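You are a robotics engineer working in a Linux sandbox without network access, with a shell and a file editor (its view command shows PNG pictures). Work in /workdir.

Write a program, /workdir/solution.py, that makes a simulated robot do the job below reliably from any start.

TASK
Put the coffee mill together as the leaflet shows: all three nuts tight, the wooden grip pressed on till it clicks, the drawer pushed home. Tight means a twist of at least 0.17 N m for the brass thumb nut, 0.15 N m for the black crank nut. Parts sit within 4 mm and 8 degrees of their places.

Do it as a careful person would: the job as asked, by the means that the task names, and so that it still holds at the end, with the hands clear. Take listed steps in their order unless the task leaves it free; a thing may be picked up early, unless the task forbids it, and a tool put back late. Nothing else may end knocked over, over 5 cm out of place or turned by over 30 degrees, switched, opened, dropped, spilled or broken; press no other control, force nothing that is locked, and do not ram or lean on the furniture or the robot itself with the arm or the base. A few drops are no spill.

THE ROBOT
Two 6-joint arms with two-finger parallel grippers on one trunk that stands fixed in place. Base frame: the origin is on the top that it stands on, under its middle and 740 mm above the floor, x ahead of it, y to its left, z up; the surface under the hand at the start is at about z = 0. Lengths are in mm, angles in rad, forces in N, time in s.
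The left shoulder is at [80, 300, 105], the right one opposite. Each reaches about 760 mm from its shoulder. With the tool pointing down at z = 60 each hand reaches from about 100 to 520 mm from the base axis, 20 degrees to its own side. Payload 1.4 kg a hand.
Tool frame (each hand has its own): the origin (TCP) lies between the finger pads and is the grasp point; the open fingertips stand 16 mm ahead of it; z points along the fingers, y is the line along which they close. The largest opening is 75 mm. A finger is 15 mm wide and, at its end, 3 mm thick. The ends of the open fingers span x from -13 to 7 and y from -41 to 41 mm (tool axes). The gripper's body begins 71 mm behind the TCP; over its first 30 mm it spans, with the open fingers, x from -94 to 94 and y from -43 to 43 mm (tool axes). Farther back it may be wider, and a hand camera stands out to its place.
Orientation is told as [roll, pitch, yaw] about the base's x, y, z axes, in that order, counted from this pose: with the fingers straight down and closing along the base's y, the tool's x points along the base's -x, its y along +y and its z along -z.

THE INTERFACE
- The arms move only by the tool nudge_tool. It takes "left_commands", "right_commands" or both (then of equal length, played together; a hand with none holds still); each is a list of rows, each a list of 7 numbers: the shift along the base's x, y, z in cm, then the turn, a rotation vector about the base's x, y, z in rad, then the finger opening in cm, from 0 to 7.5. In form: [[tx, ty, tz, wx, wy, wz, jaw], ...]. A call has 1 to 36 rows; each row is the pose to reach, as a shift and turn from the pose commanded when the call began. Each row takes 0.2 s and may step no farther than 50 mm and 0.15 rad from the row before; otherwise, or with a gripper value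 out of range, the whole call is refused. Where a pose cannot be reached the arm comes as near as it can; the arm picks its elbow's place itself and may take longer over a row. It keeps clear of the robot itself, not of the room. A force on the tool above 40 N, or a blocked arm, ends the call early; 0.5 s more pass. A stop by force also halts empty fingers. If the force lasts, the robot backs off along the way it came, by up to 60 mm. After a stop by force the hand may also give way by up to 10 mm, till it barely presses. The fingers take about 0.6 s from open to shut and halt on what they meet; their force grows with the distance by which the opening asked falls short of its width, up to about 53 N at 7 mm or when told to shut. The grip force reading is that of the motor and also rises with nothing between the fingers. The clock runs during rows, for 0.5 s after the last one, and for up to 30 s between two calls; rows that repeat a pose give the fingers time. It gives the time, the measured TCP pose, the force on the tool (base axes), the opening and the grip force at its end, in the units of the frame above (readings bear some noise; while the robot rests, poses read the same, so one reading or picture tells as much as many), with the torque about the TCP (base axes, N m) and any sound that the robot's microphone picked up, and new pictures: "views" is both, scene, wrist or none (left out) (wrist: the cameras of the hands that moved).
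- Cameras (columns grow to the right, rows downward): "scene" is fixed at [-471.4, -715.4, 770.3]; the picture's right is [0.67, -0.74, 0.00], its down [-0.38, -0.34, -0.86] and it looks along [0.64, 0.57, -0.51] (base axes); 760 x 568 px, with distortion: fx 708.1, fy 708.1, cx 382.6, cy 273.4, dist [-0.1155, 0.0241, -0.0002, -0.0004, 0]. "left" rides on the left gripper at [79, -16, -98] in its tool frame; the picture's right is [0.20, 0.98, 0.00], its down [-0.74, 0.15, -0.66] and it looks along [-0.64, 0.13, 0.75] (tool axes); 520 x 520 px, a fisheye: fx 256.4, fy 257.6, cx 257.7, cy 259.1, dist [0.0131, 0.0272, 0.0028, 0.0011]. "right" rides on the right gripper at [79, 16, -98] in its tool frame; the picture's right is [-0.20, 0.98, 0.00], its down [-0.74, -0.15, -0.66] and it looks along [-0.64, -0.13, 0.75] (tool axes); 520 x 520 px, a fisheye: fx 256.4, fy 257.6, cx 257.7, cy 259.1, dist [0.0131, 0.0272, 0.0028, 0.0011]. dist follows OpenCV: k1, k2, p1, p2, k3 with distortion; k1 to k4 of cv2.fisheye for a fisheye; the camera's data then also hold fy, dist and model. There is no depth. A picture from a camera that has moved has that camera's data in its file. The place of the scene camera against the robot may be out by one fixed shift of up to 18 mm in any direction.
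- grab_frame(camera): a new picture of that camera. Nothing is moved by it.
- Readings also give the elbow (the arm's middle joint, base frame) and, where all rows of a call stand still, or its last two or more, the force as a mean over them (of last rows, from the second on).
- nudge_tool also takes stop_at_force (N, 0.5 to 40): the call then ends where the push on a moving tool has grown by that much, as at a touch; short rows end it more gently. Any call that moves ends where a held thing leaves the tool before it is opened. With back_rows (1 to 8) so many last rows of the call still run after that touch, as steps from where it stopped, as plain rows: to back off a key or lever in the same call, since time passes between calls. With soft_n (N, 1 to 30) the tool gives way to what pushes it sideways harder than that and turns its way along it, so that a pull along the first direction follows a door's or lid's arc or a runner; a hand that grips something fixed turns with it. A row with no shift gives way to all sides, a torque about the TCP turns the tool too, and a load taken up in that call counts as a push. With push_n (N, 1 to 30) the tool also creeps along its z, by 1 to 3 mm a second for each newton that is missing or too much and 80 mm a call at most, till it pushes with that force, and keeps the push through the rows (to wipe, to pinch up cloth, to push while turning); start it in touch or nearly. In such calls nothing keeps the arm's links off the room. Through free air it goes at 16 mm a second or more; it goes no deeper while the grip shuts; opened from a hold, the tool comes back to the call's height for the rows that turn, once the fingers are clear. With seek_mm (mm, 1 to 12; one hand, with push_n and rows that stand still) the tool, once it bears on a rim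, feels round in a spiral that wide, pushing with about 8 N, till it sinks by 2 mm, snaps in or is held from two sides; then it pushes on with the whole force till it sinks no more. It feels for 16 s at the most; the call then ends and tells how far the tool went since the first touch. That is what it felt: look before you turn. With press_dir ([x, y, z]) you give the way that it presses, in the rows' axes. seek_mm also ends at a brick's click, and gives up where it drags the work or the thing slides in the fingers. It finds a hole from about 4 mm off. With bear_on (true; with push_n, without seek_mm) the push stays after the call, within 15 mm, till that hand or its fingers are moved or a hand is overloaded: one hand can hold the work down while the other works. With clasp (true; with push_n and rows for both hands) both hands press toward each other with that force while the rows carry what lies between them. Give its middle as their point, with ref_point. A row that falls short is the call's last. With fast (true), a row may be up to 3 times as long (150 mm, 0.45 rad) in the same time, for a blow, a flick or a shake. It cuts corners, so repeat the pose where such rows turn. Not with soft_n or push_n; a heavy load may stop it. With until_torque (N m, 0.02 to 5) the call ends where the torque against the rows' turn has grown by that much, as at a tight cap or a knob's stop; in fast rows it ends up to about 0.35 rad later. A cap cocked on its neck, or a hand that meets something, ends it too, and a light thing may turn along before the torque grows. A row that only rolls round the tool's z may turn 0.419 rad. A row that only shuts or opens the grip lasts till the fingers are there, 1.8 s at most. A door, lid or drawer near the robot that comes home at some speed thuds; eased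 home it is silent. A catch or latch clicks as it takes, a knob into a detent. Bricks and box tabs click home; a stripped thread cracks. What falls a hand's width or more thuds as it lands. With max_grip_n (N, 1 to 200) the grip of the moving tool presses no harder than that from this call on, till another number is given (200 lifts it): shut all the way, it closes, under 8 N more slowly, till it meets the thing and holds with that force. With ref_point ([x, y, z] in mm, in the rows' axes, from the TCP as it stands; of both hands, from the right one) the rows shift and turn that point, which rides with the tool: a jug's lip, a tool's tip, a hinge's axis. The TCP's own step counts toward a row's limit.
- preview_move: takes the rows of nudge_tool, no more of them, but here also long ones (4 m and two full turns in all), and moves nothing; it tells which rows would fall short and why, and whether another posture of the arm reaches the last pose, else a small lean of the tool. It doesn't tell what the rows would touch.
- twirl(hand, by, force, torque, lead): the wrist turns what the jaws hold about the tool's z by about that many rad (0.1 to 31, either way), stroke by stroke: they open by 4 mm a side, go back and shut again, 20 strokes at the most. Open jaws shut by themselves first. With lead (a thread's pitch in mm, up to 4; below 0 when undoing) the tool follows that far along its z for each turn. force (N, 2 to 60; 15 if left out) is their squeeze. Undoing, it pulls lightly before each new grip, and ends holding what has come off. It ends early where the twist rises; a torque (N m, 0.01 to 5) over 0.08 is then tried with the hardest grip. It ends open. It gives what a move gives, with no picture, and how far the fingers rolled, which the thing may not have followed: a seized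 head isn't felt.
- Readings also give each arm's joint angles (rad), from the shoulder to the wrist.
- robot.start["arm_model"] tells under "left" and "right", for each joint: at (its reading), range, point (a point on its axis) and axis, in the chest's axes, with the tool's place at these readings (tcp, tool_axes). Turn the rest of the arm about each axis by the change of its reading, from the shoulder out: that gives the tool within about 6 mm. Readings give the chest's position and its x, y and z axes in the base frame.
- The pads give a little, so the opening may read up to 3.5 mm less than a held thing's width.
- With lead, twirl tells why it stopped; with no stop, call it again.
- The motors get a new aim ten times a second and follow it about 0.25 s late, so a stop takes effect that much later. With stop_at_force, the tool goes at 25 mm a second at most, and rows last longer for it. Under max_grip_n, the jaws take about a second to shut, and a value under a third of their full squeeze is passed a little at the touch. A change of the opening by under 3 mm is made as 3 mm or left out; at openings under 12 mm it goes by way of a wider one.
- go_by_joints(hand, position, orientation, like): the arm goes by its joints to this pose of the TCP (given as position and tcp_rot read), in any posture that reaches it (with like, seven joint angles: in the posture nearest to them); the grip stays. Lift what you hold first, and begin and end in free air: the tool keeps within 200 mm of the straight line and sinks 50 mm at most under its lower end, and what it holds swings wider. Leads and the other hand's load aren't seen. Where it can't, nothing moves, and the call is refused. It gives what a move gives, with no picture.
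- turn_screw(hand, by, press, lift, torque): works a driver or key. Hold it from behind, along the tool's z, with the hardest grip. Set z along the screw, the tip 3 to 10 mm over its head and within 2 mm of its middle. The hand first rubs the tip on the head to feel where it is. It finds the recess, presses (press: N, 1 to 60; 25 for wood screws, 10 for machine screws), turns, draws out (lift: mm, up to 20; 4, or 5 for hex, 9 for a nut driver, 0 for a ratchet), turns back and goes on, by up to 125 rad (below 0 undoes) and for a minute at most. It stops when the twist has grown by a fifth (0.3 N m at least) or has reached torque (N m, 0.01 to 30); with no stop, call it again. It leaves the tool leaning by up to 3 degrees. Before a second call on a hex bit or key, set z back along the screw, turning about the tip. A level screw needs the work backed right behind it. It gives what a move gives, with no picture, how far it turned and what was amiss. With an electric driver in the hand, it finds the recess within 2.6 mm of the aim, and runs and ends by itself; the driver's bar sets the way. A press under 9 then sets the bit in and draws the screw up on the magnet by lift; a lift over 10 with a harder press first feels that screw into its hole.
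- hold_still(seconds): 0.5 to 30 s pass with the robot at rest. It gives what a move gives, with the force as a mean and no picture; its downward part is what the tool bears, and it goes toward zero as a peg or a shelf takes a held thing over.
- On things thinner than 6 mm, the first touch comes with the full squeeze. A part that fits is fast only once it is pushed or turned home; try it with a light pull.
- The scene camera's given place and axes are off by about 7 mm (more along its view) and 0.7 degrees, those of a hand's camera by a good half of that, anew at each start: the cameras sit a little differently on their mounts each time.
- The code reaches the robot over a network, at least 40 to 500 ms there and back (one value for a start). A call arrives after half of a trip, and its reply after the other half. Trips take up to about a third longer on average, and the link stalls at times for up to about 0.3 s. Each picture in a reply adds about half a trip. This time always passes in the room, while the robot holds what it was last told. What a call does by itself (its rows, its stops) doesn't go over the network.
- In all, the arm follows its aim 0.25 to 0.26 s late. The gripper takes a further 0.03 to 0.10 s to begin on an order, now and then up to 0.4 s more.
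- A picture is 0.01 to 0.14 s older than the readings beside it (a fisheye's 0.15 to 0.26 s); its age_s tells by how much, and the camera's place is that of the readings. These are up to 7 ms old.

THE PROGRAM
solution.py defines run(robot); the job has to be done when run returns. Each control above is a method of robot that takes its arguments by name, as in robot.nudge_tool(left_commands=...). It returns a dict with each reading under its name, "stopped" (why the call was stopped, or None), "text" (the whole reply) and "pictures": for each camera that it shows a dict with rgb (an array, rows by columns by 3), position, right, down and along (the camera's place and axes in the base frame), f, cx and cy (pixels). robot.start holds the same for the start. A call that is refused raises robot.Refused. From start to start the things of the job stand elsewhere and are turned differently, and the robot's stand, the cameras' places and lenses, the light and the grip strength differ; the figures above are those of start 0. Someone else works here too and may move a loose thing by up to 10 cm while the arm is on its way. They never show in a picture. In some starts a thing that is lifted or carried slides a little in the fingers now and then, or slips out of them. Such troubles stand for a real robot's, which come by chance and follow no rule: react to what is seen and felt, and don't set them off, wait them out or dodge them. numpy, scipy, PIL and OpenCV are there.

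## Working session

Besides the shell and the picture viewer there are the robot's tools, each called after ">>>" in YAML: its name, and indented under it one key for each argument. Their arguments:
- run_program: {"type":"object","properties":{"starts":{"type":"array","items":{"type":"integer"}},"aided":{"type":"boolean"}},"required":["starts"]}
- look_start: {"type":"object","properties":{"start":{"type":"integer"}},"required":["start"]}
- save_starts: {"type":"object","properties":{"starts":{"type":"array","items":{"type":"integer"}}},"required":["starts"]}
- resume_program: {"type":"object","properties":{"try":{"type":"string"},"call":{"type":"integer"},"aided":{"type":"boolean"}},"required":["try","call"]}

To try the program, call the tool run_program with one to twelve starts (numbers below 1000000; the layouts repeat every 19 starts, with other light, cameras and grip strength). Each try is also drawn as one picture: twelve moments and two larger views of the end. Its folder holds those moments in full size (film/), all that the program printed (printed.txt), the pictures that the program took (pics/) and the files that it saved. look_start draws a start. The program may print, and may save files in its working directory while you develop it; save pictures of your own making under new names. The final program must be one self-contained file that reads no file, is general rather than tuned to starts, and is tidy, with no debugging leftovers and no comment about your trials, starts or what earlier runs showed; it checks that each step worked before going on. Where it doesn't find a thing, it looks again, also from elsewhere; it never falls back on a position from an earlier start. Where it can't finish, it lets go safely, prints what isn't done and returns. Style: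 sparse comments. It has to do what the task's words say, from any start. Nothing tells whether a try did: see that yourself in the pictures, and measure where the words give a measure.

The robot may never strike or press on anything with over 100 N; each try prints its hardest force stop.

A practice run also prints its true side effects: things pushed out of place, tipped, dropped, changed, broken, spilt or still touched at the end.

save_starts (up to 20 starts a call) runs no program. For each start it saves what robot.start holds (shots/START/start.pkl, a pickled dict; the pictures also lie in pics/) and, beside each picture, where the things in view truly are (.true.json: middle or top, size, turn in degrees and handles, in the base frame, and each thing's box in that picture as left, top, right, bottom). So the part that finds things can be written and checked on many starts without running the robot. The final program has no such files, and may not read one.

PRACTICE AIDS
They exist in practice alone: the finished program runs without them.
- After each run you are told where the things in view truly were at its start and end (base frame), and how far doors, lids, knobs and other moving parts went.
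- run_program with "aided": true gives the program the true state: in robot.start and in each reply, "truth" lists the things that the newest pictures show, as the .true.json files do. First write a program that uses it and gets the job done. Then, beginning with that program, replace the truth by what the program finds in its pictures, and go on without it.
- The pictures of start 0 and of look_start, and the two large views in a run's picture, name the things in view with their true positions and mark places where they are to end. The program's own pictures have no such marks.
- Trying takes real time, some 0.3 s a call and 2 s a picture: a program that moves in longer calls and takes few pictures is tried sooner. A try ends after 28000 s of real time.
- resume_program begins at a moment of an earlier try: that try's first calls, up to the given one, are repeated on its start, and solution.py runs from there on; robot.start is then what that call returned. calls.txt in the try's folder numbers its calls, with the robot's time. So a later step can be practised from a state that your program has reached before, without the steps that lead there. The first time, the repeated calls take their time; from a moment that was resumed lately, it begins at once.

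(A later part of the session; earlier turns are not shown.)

```bash
cd /workdir/dev; tail -n +331 job.py
```

```text
            found = self.plan_cap()
        if found is None:
            raise Trouble('no hand can hold the crank while the other turns its nut')
        plan, helper, T = found
        fork = inv(world.things['crank']) @ T
        self.use(helper).jaw = 56
        self.go_to_mill(helper, backed(T, 45))
        helper.line(backed(world.things['crank'] @ fork, 25), look=True)
        self.observe(helper, False)
        helper.line(world.things['crank'] @ fork, 4)
        helper.set_jaw(0, 10)
        #D note('fork', helper.gap)
        if helper.gap < 4:
            raise Trouble("the fingers missed the crank's end")
        helper.set_jaw(helper.gap + 4)
        self.tighten('cap', 0.28, plan)
        self.park(plan.arm)
        helper.set_jaw(44)
        helper.line(backed(helper.tool, 45))

    def turn_crank(self, heading):
        """Takes the crank by its end and turns it, in as many goes as it takes."""
        world = self.world
        for _ in range(6):
            crank, centre = world.things['crank'], self.seat('crank')[:3, 3]
            angle = wrap(heading - heading_of(crank))
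            #D note('turn crank', np.degrees(angle))
            if abs(angle) < 0.05:
                return
            name = 'grip' if 'grip' in world.fitted else 'crank'
            point, width = ((CRANK_ARM, 0, 35), 28.8) if name == 'grip' else ((CRANK_ARM, 0, 20), 7.9)
            obstacles = Obstacles(self.scene('crank', 'grip'))

            def cost(option):
                arm, T = option
                place = place_cost(arm, T, opened(width), obstacles, 40 * UP)
                return place and place + 12 * (abs(angle) - span(arm, T, centre, width, obstacles, angle))

            poses = [backed(crank @ pose(hand_frame(yaw, tilt), point), 11) for yaw in np.arange(18) * np.pi / 9 for tilt in (0.3, 0.55, 0.8, 1.05)]
            _, best = cheapest([(arm, T) for arm in self.arms for T in poses], cost)
            if best is None:
                break
            arm, T = best
            hold, turn = inv(crank) @ T, np.sign(angle) * span(arm, T, centre, width, obstacles, angle)
            self.use(arm).jaw = width + 20
            self.go_to_mill(arm, shifted(T, 40 * UP))
            arm.line(world.things['crank'] @ hold, 5)
            arm.set_jaw(0, 12)
            start = arm.tool
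            arm.swing(self.seat('crank')[:3, 3], turn, step=0.07, stop_at_force=20)
            world.turn_crank(heading_of(arm.tool @ inv(start)))
            arm.set_jaw(width + 14)
            arm.line(shifted(arm.tool, 40 * UP), 7, look=True)
            self.observe(arm, False)
        raise Trouble('the crank could not be turned')

    def point_crank(self):
        self.find_crank()
        self.turn_crank(heading_of(self.world.things['body']))

    def press_on_grip(self):
        """Drops the grip onto the crank's pin, takes it from above and presses till it clicks."""
        self.find_crank()
        if not self.is_on('grip', 1):
            self.clicked = False
            arm, aim = self.bring('grip')
            self.insert(arm, aim)
            self.let_go(arm, 2)
            #D checkpoint(self, 'gripon')
        if self.clicked:
            return
        seat, obstacles = self.seat('grip'), Obstacles(self.scene('grip'))

        def cost(option):
            arm, grasp, T = option
            place = place_cost(arm, T, opened(grasp.width), obstacles, 45 * UP)
            return place and place + 10 * np.sum(give(arm.side, arm.solve(T), -100 * UP) ** 2)

        _, best = cheapest([(arm, grasp, T) for arm in self.arms for grasp in grasps('grip', range(5, 45, 5), (4,))
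                            for T in spun('grip', seat, grasp.pose)], cost)
        if best is None:
            self.point_crank()
            raise Trouble('no hand can press the grip')
        arm, grasp, T = best
        self.use(arm).jaw = opened(grasp.width)
        self.go_to_mill(arm, shifted(T, 45 * UP))
        arm.line(shifted(self.seat('grip') @ inv(seat) @ T, 3 * UP), 5)
        arm.sounds.clear()
        arm.set_jaw(0, 60)
        start = arm.q
        for force in (6, 11, 15, 18, 22, 26, 30):
            arm.follow([start] * 3, push=-force * UP)
            #D note('press', force, change(arm.real(start), arm.tool), arm.get('contact_force'), arm.sounds[-1], arm.gap)
            if any('snap' in sound or 'click' in sound for sound in arm.sounds):
                self.clicked = True
                arm.release(7)
                return self.leave(arm, 'grip', seat)
        raise Trouble('the grip did not click')

    def start_drawer(self):
        """Rests the drawer's back on the ledge of the opening, and slides it half way in."""
        _, gate, _, short = SEATS['drawer']
        arm, aim = self.bring('drawer')

        def at(out, aside, up):
            return shifted(aim(out), self.axes('drawer') @ vec(aside, up, 0))

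        for aside, up in DRAWER_ASIDE:
            for out, hover in ((9, 6), (6, 3), (4.5, 1.5), (3.5, 0.8), (3, 0.4), (2.5, 0)):
                arm.line(at(gate + out, aside, up + hover), 4, look=True)
                self.measure(arm, check=out == 4.5)
                back = apply(inv(self.seat('drawer')) @ arm.part, (0, gate, 0))
                #D note('   back', back)
                if hover < 2 and abs(back[0] - aside) < 0.7:
                    break
            for out in (gate - 11, gate - 27, short):
                arm.slide(at(out, aside * (out > gate - 12), up), 3, look=True, push=TOUCH, stop_at_force=13)
                if self.measure(arm)[2] > out + 8:
                    #D note('   HELD UP')
                    break
            if self.height(arm) < short + 14:
                self.mark('drawer', arm.part, self.height(arm))
                arm.release(4)
                return arm.line(shifted(arm.tool, UP * 35), 7)
            arm.line(shifted(arm.tool, self.axes('drawer')[:, 2] * (gate + 6 - self.height(arm))), 4)
        raise Trouble('the drawer does not go into its opening')

    def find_drawer(self):
        """Looks how far the drawer stands out of the mill. If it is not seen there, it counts as loose."""
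        world, views, mill = self.world, [], self.world.things['body']
        point = apply(mill, (0, -80, 35))
        near = self.nearest(point)
        world.fitted.pop('drawer', None)
        for arm in (near, self.other(near), near):
            views.append(self.look_at(arm, point, views, lambda eye: 12 * abs(facing(mill, eye) - 0.45)).view)
            seat, out = self.seat('drawer'), self.axes('drawer')[:, 2]
            merit, T = best_guess(views[-1:], 'drawer', [shifted(seat, out * far) for far in range(0, 80, 4)], [1.5, 1.5, 1.5, 0.04, 0.04, 0.02])
            #D note('   drawer', merit, change(seat, T)[:3] @ self.axes('drawer'), [t[:4] for t in truth(self, 'drawer') + truth(self, 'body')]); show(views[-1], {'body': world.things['body'], 'drawer': T}, 'find')
            if merit > 1.5:
                far = max(change(seat, T)[:3] @ out, 0)
                self.mark('drawer', T, far)
                return far
        raise Trouble('the drawer was not seen in the mill')

    def plan_push(self, points, out, far, obstacles, pushed):
        """The best hand, and its pose with the fingertips on one of the points of an upright face at the end of a push."""
        balls, pushed = hand_balls(0) - [2.5, 0, 12, 0], Obstacles(placed(pushed, pose(p=-2 * out)))

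        def touching(R, point):
            P = balls[:, :3] @ R.T
            depth = (balls[:, 3] - P @ out)[P[:, 2] < 26 + balls[:, 3] / 2].max()
            return pose(R, point - R @ vec(2.5, 0, 12) + out * depth)

        def cost(option):
            arm, T = option
            if margin(arm.solve(T)) > 0 and pushed.clearance(carry(T, hand_balls(0))) > 0:
                stages = ((0, 0), (far / 2, 0), (far + 14, 0), (far + 14, 35))
                return total([2 + 2 * T[:3, 2] @ out, *(strain(arm, shifted(T, out * by + UP * up), [0], obstacles, 3) for by, up in stages)])

        frames = [rz(np.arctan2(out[1], out[0]) + yaw) @ ry(-tilt) @ rx(lean) @ DOWN for yaw in np.arange(24) * np.pi / 12
                  for tilt in (0, 0.3, 0.5, 0.7, 0.9) for lean in np.linspace(-0.6, 0.6, 7)]
        poses = [touching(R, point) for R in frames for point in points if R[:, 2] @ out < 0.1]
        return cheapest([(arm, T) for arm in self.arms for T in poses], cost)[1]

    def push(self, arm, T, out, far, forces):
        """Comes down in front of something that stands far out, and pushes it till the hand is at T. Returns what is left."""
        #D note('push', arm.side, np.degrees(np.arccos(-T[2, 2])), T[:3, 2] @ out, far)
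        self.use(arm).jaw = 0
        self.go_to_mill(arm, shifted(T, (far + 14) * out + 35 * UP))
        arm.line(shifted(T, (far + 14) * out), 7)
        for force in forces:
            arm.slide(T, 3, push=-force * out, stop_at_force=force + 13)
            left = np.clip(change(T, arm.tool)[:3] @ out, 0, far)
            #D note('   pushed', force, change(T, arm.tool), arm.get('contact_force'), arm.sounds[-1], arm.reply['stopped'])
            if left < 2:
                break
        arm.line(shifted(arm.tool, 12 * out), 5)
        arm.line(shifted(arm.tool, 35 * UP))
        return left

    def push_drawer(self, far, force):
        """Pushes the drawer in with shut fingertips beside its knob, part of the way first if no hand has room for more."""
        out = self.axes('drawer')[:, 2]
        for left in (0, far / 2):
            goal = shifted(self.seat('drawer'), left * out)
            best = self.plan_push(apply(goal, [(x, -6, 23) for x in (-25, 25)]), out, far - left, Obstacles(self.scene('drawer')),
                                  placed(BULK['drawer'] + [block(-13, 13, -27, -7, 9, 35)], goal))
            if best:
                return self.mark('drawer', goal, left + self.push(*best, out, far - left, [force]))
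        raise Trouble("no hand can reach the drawer's front")

    def drawer_has_room(self, T, slack):
        """Whether the drawer could be brought to the mill if that stood at T, or a little off it."""
        world, mill = self.world, self.world.things['body']

        def works(way):
            world.put_mill(T @ pose(p=slack * vec(*way, 0)))
            found = self.planner('drawer')(None)
            world.put_mill(mill)
            return found

        return all(map(works, ((0, -1), (1, 0), (-1, 0), (0, 0))))

    def make_room(self):
        """Pushes the mill a little way, or round a little, so that the drawer has a way into it. Returns whether it did."""
        world, mill = self.world, self.world.things['body']
        fixed, obstacles = Obstacles(world.fixed()[1:]), Obstacles(self.scene('body'))
        for far, slack in ((14, 4), (21, 4), (29, 4), (38, 4), (12, 0), (20, 0), (28, 0), (38, 0)):
            for face in (mill @ pose(rz(k * np.pi / 2)) for k in range(4)):
                for aside in (0, -42, 42)[int(face[:3, 1] @ mill[:3, 1] > 0.5):]:
                    share = far / (MILL_GYRATION ** 2 + aside ** 2)
                    step = np.r_[face[:3, 1] * share * MILL_GYRATION ** 2, 0, 0, share * aside]
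                    T = moved(mill, step)
                    goal, (off, angle) = T @ inv(mill) @ face, apart(T, world.home)
                    if off > 40 or angle > 0.4 or fixed.clearance(carry(T, load_balls('body'))) < 2:
                        continue
                    best = self.drawer_has_room(moved(mill, 0.85 * step), slack) and self.plan_push(
                        [apply(goal, (aside, -57.2, 32))], -goal[:3, 1], far, obstacles, placed(BULK['body'], T))
                    if best:
                        #D note('make room', far, aside, step)
                        left = self.push(*best, -goal[:3, 1], far, range(6, 22, 2))
                        world.put_mill(moved(mill, step * (1 - left / far)))
                        self.back_off(best[0])
                        self.locate_mill(0.45)
                        return True
        return False

    def close_drawer(self):
        if 'drawer' not in self.world.fitted:
            for slack in (2.5, 2, 1):
                if self.drawer_has_room(self.world.things['body'], slack) or not self.make_room():
                    break
            self.start_drawer()
            #D checkpoint(self, 'drawerin')
        far = self.find_drawer()
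        for force in (3.5, 4.5, 5.5, 6.5):
            self.push_drawer(far, force)
            far = self.find_drawer()
            if far < 1.5:
                return
        raise Trouble('the drawer does not go home')

    def back_off(self, arm):
        """Takes the hand, and what it holds, straight out of where it was working."""
        if arm.held:
            far, axes = SEATS[kind(arm.held)].way + 14 - self.height(arm), self.axes(arm.held)
            if 0 < far < 125 and np.hypot(*(change(self.seat(arm.held), arm.part)[:3] @ axes)[:2]) < 15:
                arm.slide(shifted(arm.tool, far * axes[:, 2]), 5, stop_at_force=20)
        elif arm.jaw < 1:
            arm.release(7)
        obstacles = self.obstacles(arm)
        if arm.clearance(arm.q, obstacles) < 12:
            ways = [arm.solve(shifted(backed(arm.tool, back), up * UP)) for back, up in ((0, 35), (20, 20), (35, 0), (0, 15))]
            ways = [q for q in ways if margin(q) > 0]
            if ways:
                arm.slide(arm.real(max(ways, key=lambda q: min(arm.clearance(q, obstacles), 12))), 6, stop_at_force=20)

    def withdraw(self):
        """Leaves both hands empty and out of the way."""
        for arm in self.arms:
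            try:
                self.back_off(arm)
            except Trouble:
                pass
            for name, T in arm.lost.items():
                self.world.things[name] = shifted(T, (self.world.support(T[:3, 3]) - T[2, 3]) * UP)
            arm.lost.clear()
        for arm in self.arms:
            if arm.held:
                self.lay_aside(arm)
        for arm in self.arms:
            self.park(arm)

    def attempt(self, *steps, tries=6):
        """Runs a step, starting it afresh after a trouble. Returns the last trouble if it never works."""
        for again in range(tries):
            try:
                if again:
                    self.withdraw()
                    if self.world:
                        self.locate_mill()
                return steps[0](*steps[1:]) and None
            except Exception as error:
                trouble = error
                #D if not isinstance(error, Trouble) or len(_troubles) > 6: raise
                #D note('TROUBLE', error if isinstance(error, Trouble) else traceback.format_exc()); checkpoint(self, 'trouble'); _troubles.append('%d %s' % (_calls[0], str(error)[:60]))
        return trouble


def run(robot):
    job = Job(robot)
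    #D job = resumed(job)
    steps = [('finding the parts', job.survey),
             *((LABELS[name], job.put_on, name) for name in ('ring', 'spindle', 'hopper')),
             ('first thumb nut', job.screw_on_nut, 'nut1'), ('second thumb nut', job.screw_on_nut, 'nut2'),
             *((LABELS[name], job.put_on, name) for name in ('bush', 'cover')),
             ('crank', job.put_on_crank), ('washer', job.put_on, 'washer'), ('crank nut', job.screw_on_cap),
             ('wooden grip', job.press_on_grip), ('pointing the crank', job.point_crank), ('drawer', job.close_drawer)]
    for k, (label, *step) in enumerate(steps):
        #D if k < getattr(job, 'step', 0): continue
        #D job.step = k; note('=====', k, label); checkpoint(job, 'step%d' % k)
        trouble = job.attempt(*step)
        if trouble and k < len(steps) - 3:
            print(f'Stopped because {trouble}. Not done:', ', '.join(step[0] for step in steps[k:]))
            break
        if trouble:
            print(f'Not done, because {trouble}:', label)
    try:
        job.withdraw()
    except Trouble as trouble:
        print('The hands could not be cleared away:', trouble)
```

```bash
cd /workdir/dev; cat survey.py
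```

```text
# Heading from the shoulder, distance, height, tilt, lean and roll of the right hand; the left one mirrors them.
SURVEY = [(0, 290, 200, 14, 0, 0), (-12, 170, 195, 12, 0, 0), (15, 210, 195, 10, -6, -75), (22, 330, 195, 18, -8, -60),
          (38, 400, 190, 24, 0, 0), (48, 330, 205, 38, 12, 20), (58, 240, 200, 12, 0, 0), (45, 260, 195, 10, 8, 70),
          (12, 300, 195, 14, 10, 65)]
UNKNOWN = [block(-300, 900, -900, 900, -50, 0), block(100, 420, -200, 520, 0, 125), block(480, 900, -300, 420, 0, 270)]
HAND_PLAY = vec(2, 2, 1.5, 0.007, 0.007, 0.007)
MILL_PLAY = vec(3, 3, 0.02)
HELD_PLAY = vec(0.7, 0.3, 0.5, 0.012, 0.012, 0.015)
SLIP_PLAY = vec(1.5, 0.4, 1.0, 0.015, 0.04, 0.02)
CROSS_PLAY = vec(2.5, 0.4, 2.5, 0.012, 0.03, 0.015, 0.5, 0.5, 0.5)
PADS = vec(0, 0, 6)
PIVOTS = dict(spindle=(0, 0, 0), crank=(0, 0, 6))
WOBBLE = dict(spindle=vec(0.2, 0.2, 0.3, 0.02, 0.02, 0.1), hopper=vec(0.5, 0.5, 0.3, 0.004, 0.004, 0.008),
              crank=vec(0.5, 0.5, 0.3, 0.025, 0.025, 0.04))
Sight = namedtuple('Sight', 'view score')
Guess = namedtuple('Guess', 'merit score pose')
LOOSE = 'hopper drawer cover dish spindle ring crank washer nut1 nut2 cap bush grip'.split()


def survey_pose(side, heading, distance, height, tilt, lean, roll):
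    s = 1 if side == 'right' else -1
    heading, tilt, lean, roll = np.radians([s * heading, tilt, s * lean, s * roll])
    return pose(rz(heading) @ ry(-tilt) @ rx(lean) @ DOWN @ rz(-roll),
                shoulder(side) * [1, 1, 0] + rz(heading) @ vec(distance, 0, height))


def parked(side):
    return vec(0.75 if side == 'left' else -0.75, -0.25, 1.55, 1.2, 0, 0)


def middle(name, T):
    return apply(T, SHAPES[kind(name)].middle)


def finger_poses(tool, gap):
    return [tool @ np.diag([1, side, 1, 1]) @ pose(p=(0, gap / 2, 0)) for side in (1, -1)]


def finger_screens(arm, view):
    return [(FINGER, inv(view.C) @ T) for T in finger_poses(arm.tool, arm.gap)]


def best_of(guesses):
    return max(guesses, key=lambda guess: guess[0])


def pitches(name):
    return np.array([0, -1, 1, -2, 2]) * min(4 / SHAPES[kind(name)].radius, 0.17)


def long_slides(arm):
    reach = min(0.6 * SHAPES[kind(arm.held)].radius + 4, 28)
    return [np.r_[way * far, 0, 0, 0] for way in (-arm.tool[2, :3], UP) for far in np.arange(6, reach, 3)]


def oddness(A, B):
    """What a fit has to gain for a held part to count as moved from A to B."""
    angle = apart(A, B)[1]
    return 0.004 * np.linalg.norm(apply(B @ inv(A), PADS) - PADS) + 0.2 * angle + 0.1 * (1 - np.exp(-(angle / 0.07) ** 2))


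def slipped(arm, view):
    """The hold that the hand took, or another one if a slide in the fingers fits the picture clearly better."""
    shape, down, part = SHAPES[kind(arm.held)], -arm.tool[2, :3], inv(arm.anchor)

    def tried(start, play=SLIP_PLAY):
        T = moved(part, start, PADS)
        f = fit([(view, shape)], lambda x: [inv(arm.mount) @ moved(T, x, PADS)], play, reaches=(5, 3, 2))
        T = moved(T, f.x, PADS)
        return Guess(f.score[0] - oddness(part, T), f.score, T)

    kept = tried(np.zeros(6), HELD_PLAY)
    starts = [np.r_[slide * down, 0, turn, 0] for slide in (0, 4, -4, 8) for turn in pitches(arm.held)]
    best = best_of(map(tried, starts + long_slides(arm) * int(kept.score[0] < 0.36)))
    #D note('slipped', kept.merit, best.merit, best.score, change(part, best.pose))
    return inv(best.pose) if best.merit > kept.merit + 0.07 and best.score[0] > 0.31 else arm.anchor


def two_view_hold(arm, view):
    """The hold that best fits both the hand's own last picture and one from the side; None if that shows too little."""
    shape, part, outer = SHAPES[kind(arm.held)], inv(arm.grasp), inv(view.C) @ arm.tool
    ray = unit(apply(part, shape.middle) - arm.mount[:3, 3])

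    def tried(start, slid=False):
        def poses(x):
            U = moved(T, x, PADS)
            return [outer @ shifted(U, np.cross(ray, x[6:])), inv(arm.mount) @ U]

        T = moved(part, start, PADS)
        f = fit([(view, shape), (arm.seen, shape)], poses, CROSS_PLAY, reaches=(6, 3, 2))
        U = moved(T, f.x, PADS)
        depth = ray @ (apply(U, shape.middle) - apply(T if slid else part, shape.middle))
        merit = (f.score - 0.25) @ [min(f.seen[0] / 60, 1), 0.6] - oddness(part, U) - 0.003 * depth ** 2
        return Guess(merit, f.score * (f.seen > 20), U)

    best = best_of(tried(np.r_[ray * by, 0, turn, 0]) for by in (0, -3.5, 3.5) for turn in pitches(arm.held))
    if best.score.max() < 0.36:
        best = best_of([best, *(tried(start, True) for start in long_slides(arm))])
    #D note('   cross', best.score, change(part, best.pose), change(part, best.pose)[:3] @ ray)
    return inv(best.pose) if best.score[0] > 0.3 else None


def best_guess(views, name, guesses, play):
    """The merit and the pose of the guess from which a part fits the views best."""
    def tried(T):
        f = fit([(view, SHAPES[name]) for view in views], lambda x: [inv(view.C) @ moved(T, x) for view in views], play, reaches=(6, 3, 2))
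        return (f.score - 0.2) @ f.seen ** 0.5, moved(T, f.x)

    found = [tried(T) for T in guesses]
    #D note('guesses', name, np.array(sorted(f[0] for f in found)[::-1][:6]))
    return best_of(found)


class Lookout:
    """Both arms, and what their cameras find."""

    def __init__(self, robot):
        self.robot, self.readings = robot, dict(robot.start)
        self.arms = [Arm(robot, side, self.readings) for side in ('right', 'left')]
        self.world, self.sweeps = None, 0
        for arm in self.arms:
            other = self.other(arm)
            arm.neighbours = Obstacles(BASES + other.bulk(parked(other.side), 75))

    def other(self, arm):
        return self.arms[arm is self.arms[0]]

    def scene(self, *without):
        return self.world.fixed() + self.world.bulk(*without) if self.world else UNKNOWN

    def obstacles(self, arm, *without):
        other = self.other(arm)
        return Obstacles(self.scene(arm.held, *without) + other.bulk(other.q, other.gap))

    def airspace(self, arm):
        """The obstacles for travel, which keeps above low things wherever they may have been put."""
        return Obstacles(self.obstacles(arm).items + [block(-400, 1000, -900, 900, -60, 28)])

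    def park(self, arm):
        if np.abs(arm.q - parked(arm.side)).max() > 0.1:
            arm.travel(parked(arm.side), self.airspace(arm))

    def use(self, arm):
        self.park(self.other(arm))
        return arm

    def nearest(self, point):
        return min(self.arms, key=lambda arm: np.linalg.norm(point - shoulder(arm.side)))

    def sweep(self, arm):
        self.use(arm)
        views, aside = [], (0, 9, -8)[self.sweeps // 2 % 3]
        self.sweeps += 1
        for k, (heading, *place) in enumerate(SURVEY):
            arm.jaw = (75, 50, 30)[k % 3]
            q = arm.solve(survey_pose(arm.side, heading + aside, *place))
            if margin(q) > 0 and arm.route(q, self.obstacles(arm)):
                arm.travel(q, self.obstacles(arm), look=True)
                views.append(arm.snap())
        return views

    def survey(self):
        views, first = [], {arm: [] for arm in self.arms}
        if not self.sweeps:
            first = {arm: [arm.view()] for arm in self.arms}
            for arm in self.arms:
                arm.play([vec(-10, 0, 12, 0, 0, 0), vec(-20, 0, 40, 0, -0.12, 0), vec(-30, 0, 70, 0, -0.24, 0)])
        for arm in self.arms:
            seen = first[arm] + self.sweep(arm)
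            fit_mount(arm, seen[:7])
            views += map(arm.prepare, seen)
        marks = [(SHAPES['board'], T) for T in rough_calibration(views, self.arms)]
        world = World(calibrate(views, self.arms, marks, (8, 5, 3, 2))[0])
        mills = search('body', views, world, *world.region())
        if not mills:
            raise Trouble('the mill was not found')
        marks = [(SHAPES['board'], T) for T in world.boards] + [(SHAPES['body'], mills[0].pose)]
        *boards, mill = calibrate(views, self.arms, marks, (10, 8, 5, 3, 2, 2))[0]
        world = World(boards)
        world.put_mill(face_studs(flat(*mill[:2, 3], heading_of(mill)), best_views(views, middle('body', mill), 14)))
        world.bases = [placed([item], arm.base)[0] for item, arm in zip(BASES, self.arms)]
        for view in views:
            view.screens = [(SHAPES['body'], inv(view.C) @ world.things['body'])]
        world.things['leaflet'] = find_leaflet(views, world).pose
        for least in (0.33, 0.2):
            for name in (name for name in LOOSE if name not in world.things):
                found = search(kind(name), views, world, *world.region(), world.holders(name))
                #D note(name, found and (found[0].edge, middle(name, found[0].pose), np.degrees(tilt_of(found[0].pose))))
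                if found and found[0].edge > least:
                    world.set_down(name, found[0].pose)
        self.world = world
        self.face_drawer(views)
        world.home = world.things['body']

    def face_drawer(self, views):
        """Settles on which of its two possible sides the mill has the drawer's opening."""
        ways = [self.world.things['body'] @ pose(rz(turn)) for turn in (0, np.pi)]
        for attempt in range(5):
            votes = [(shows_opening(T, view), k) for k, T in enumerate(ways) for view in views]
            votes = [k if seen else 1 - k for seen, k in votes if seen is not None]
            if votes:
                return self.world.put_mill(ways[int(np.mean(votes) > 0.5)])
            T = min(ways, key=lambda T: -T[0, 1])
            point = apply(T, (0, -75, 22))
            arm = self.nearest(point) if attempt % 2 == 0 else self.other(self.nearest(point))
            views = [self.look_at(arm, point, views[-1:], lambda eye: 12 * max(0.55 - facing(T, eye), 0)).view]
        raise Trouble("the drawer's opening was not found")

    def look_at(self, arm, point, before=(), rate=lambda eye: 0, far=165, **free):
        """Observes a point from a place unlike those of the views before."""
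        def cost(option):
            alike = [unit(option[2] - point) @ unit(view.C[:3, 3] - point) for view in before]
            return option[0] + rate(option[2]) + 12 * max([a - 0.8 for a in alike] + [0])

        obstacles = self.airspace(self.use(arm))
        for _, q, _ in sorted(look_poses(arm, point, obstacles, far), key=cost)[:6]:
            arm.jaw = arm.jaw if arm.held else 75
            if arm.route(q, obstacles):
                arm.travel(q, obstacles, look=True)
                return self.observe(arm, **free)
        raise Trouble(f'the {arm.side} hand cannot look there')

    def observe(self, arm, boards=True, search=False, **free):
        """Takes a picture and fits to it the hand's place, the mill's, the held part's, and those of the free things.

        Each free thing comes with how far it may have moved."""
        world, before = self.world, arm.drift
        arm.drift = np.eye(4)
        view, tool, other = arm.picture(), arm.tool, self.other(arm)
        view.screens = finger_screens(other, view)
        if search:
            arm.anchor = slipped(arm, view)
        if 'crank' in world.fitted:
            world.turn_crank(0, 0.5)
        loose_fits = [name for name in WOBBLE if name in world.fitted and (name == 'crank' or 'cover' not in world.fitted) and name not in free]
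        free = {name: np.diag(play) if play.ndim == 1 else play for name, play in {**{n: WOBBLE[n] for n in loose_fits}, **free}.items()}
        mill, part, hand = world.things['body'], inv(arm.anchor), tool[:3, 3]
        seats = {name: seat for name, seat in dict(world.fitted, body=np.eye(4)).items() if world.shows(name)}
        loose = {name: world.things[name] for name in free if name not in seats}
        marks = [*zip(('board1', 'board2'), world.boards), ('cup', shifted(world.cup, -BOARD * UP))] * boards
        names = [*seats, *loose, *(name for name, _ in marks), *[arm.held] * bool(arm.held)]
        slots = {name: slice(16 + 6 * k, 22 + 6 * k) for k, name in enumerate(free)}

        def own(name, T, x):
            pivot = PIVOTS.get(name, SHAPES[kind(name)].middle)
            return moved(T, free[name] @ x[slots[name]], apply(T, pivot)) if name in free else T

        def state(x):
            base = moved(mill, (*x[6:8], 0, 0, 0, x[8]))
            things = {name: own(name, T, x) for name, T in [*((name, base @ seat) for name, seat in seats.items()), *loose.items()]}
            if 'grip' in seats:
                things['grip'] = own('grip', things['crank'] @ inv(seats['crank']) @ seats['grip'], x)
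            return moved(np.eye(4), x, hand), things, moved(part, x[9:15], PADS)

        def poses(x):
            drift, things, in_hand = state(x)
            inward, held = inv(drift @ view.C), inv(arm.mount) @ in_hand
            held[:3, 3] *= 1 + x[15]
            return [inward @ T for T in [*things.values(), *(T for _, T in marks)]] + [held] * bool(arm.held)

        size = 0.25 / SHAPES[kind(arm.held)].radius if arm.held else 1
        prior = np.r_[HAND_PLAY, MILL_PLAY * (0.01 if other.held else 1), HELD_PLAY, size, np.ones(6 * len(free))]
        start = np.r_[change(tool, before @ tool) * 0.7, np.zeros(len(prior) - 6)]
        items, body = [(view, SHAPES[kind(name)]) for name in names], names.index('body')
        found = fit(items, poses, prior, start, (9, 6, 4, 2, 2))
        if found.score[body] < 0.4 and found.seen[body] > 100 and not boards:
            starts = [np.r_[view.C[:3, :3] @ rz(a)[:, 0] * 8, start[3:]] for a in np.arange(7) * 2 * np.pi / 7]
            others = [fit(items, poses, prior * np.r_[2, 2, 2, np.ones(len(prior) - 3)], x, (9, 6, 4, 2, 2)) for x in starts]
            #D note('   restart', found.score[body], np.array([f.score[body] for f in others]))
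            found = max([found, *others], key=lambda f: np.average(f.score, weights=f.seen ** 0.5) + 0.03 * (f is found))
        arm.drift, things, in_hand = state(found.x)
        arm.grasp, arm.seen, view.C = inv(in_hand), view, arm.drift @ view.C
        world.update({name: T for name, T in things.items() if name == 'crank' or name not in loose_fits})
        view.screens = [(SHAPES[name], inv(view.C) @ things[name]) for name in ('body', 'hopper') if name in seats]
        view.screens.append((SHAPES['cup'], inv(view.C) @ shifted(world.cup, -BOARD * UP)))
        score = {name: value if seen > 15 else None for name, value, seen in zip(names, found.score, found.seen)}
        #D note('obs', found.x[:6], 'mill', found.x[6:9], *([arm.held, found.x[9:15], found.x[15] * 100] if arm.held else []), *[(n, free[n] @ found.x[k]) for n, k in slots.items()], ' '.join('%s:%d' % (n[:3], v * 100) for n, v in score.items() if v is not None))
        #D last = arm.held or (list(free) or [0])[-1]
        #D last and show(view, {**{n: world.things[n] for n in [*seats, *loose] if n != last}, last: arm.part if arm.held else world.things[last]}, 'obs')
        return Sight(view, score)

    def watch(self, arm, poses, point):
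        """Has the other hand look at a point from the side, clear of the arm at these poses. Returns whether it can."""
        helper, own, joints = self.other(arm), unit(point - apply(poses[-1], arm.mount[:3, 3])), map(arm.solve, poses)
        space = self.airspace(helper)
        obstacles = Obstacles(space.items + [item for q in joints if q is not None for item in arm.bulk(q, arm.gap + 10)])
        corners = apply(poses[-1] @ inv(arm.grasp), load_balls(kind(arm.held))[:, :3])
        fingers = [inv(T) for T in finger_poses(poses[-1], arm.gap)]

        def cost(option):
            ray = unit(point - option[2])
            hidden = np.any([FINGER.hides(apply(T, corners), apply(T, option[2])) for T in fingers], 0).mean()
            return option[0] + 8 * (own @ ray) ** 2 + 6 * ray[2] ** 2 + 5 * hidden ** 2

        helper.jaw = 75
        for _, q, _ in sorted(look_poses(helper, point, obstacles, 175, (20, 35, 50, 65), (10, 25, 39)), key=cost)[:5]:
            if helper.route(q, space):
                try:
                    helper.travel(q, space, look=True)
                except Trouble:
                    break
                #D note('watch', helper.side, apply(helper.tool, helper.mount[:3, 3]) - point, own)
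                return True
        self.park(helper)
        return False

    def cross_check(self, arm):
        """Has the other hand's camera measure what the camera that rides with the held part cannot."""
        name = arm.held
        self.world.things[name] = arm.part
        view, score = self.observe(self.other(arm), False, **{name: vec(2, 2, 2, 0.02, 0.02, 0.02)})
        del self.world.things[name]
        view.screens += finger_screens(arm, view)
        grasp = two_view_hold(arm, view) if (score['body'] or 0) > 0.33 else None
        if grasp is not None:
            arm.grasp = arm.anchor = grasp

    def locate_mill(self, sure=0.3):
        """Makes sure that the mill is where it was, and finds it again if it is not."""
        world, views, was = self.world, [], self.world.things['body']
        centre = middle('body', was)
        near = self.nearest(centre)
        for arm in (near, self.other(near), near):
            sight = self.look_at(arm, centre + 30 * UP, views, far=260)
            if (sight.score['body'] or 0) > sure:
                return
            sight.view.screens = []
            views.append(sight.view)
        found = search('body', views, World(world.boards), centre - 160, centre + 160)
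        if not found or found[0].edge < 0.3:
            raise Trouble('the mill was not found')
        T = found[0].pose
        world.put_mill(flat(*T[:2, 3], heading_of(was) + wrap(heading_of(T) - heading_of(was), np.pi / 2)))

    def look_for(self, name, T, views):
        """Looks closely for a loose thing near T, then round about. Returns whether it is there."""
        centre, world = middle(name, T), self.world
        for reach, least in ((45, 0.37), (130, 0.36), (130, 0.34)):
            views.append(self.look_at(self.nearest(centre), centre, views).view)
            found = search(kind(name), views, world.without(name), centre - reach, centre + reach, [T], 5)
            #D note('locate', name, [(round(f.edge, 2), round(f.merit, 1), int(np.degrees(tilt_of(f.pose)))) for f in found[:4]])
            #D found and show(views[-1], {name: found[0].pose}, 'locate')
            if found and found[0].edge > least:
                world.set_down(name, found[0].pose)
                return True
        return False

    def locate(self, name):
        """Looks for a loose thing where it was, then all over the table."""
        world, views = self.world, []
        if name in world.perched or name in world.things and self.look_for(name, world.things[name], views):
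            return world.things[name]
        for arm in self.arms:
            views += map(arm.prepare, self.sweep(arm))
        tried = []
        for found in search(kind(name), views, world.without(name), *world.region(), world.holders(name)):
            if len(tried) < 3 and all(apart(found.pose, T)[0] > 60 for T in tried):
                tried.append(found.pose)
                if self.look_for(name, found.pose, []):
                    return world.things[name]
        raise Trouble(f'the {LABELS[kind(name)]} was not found')
```

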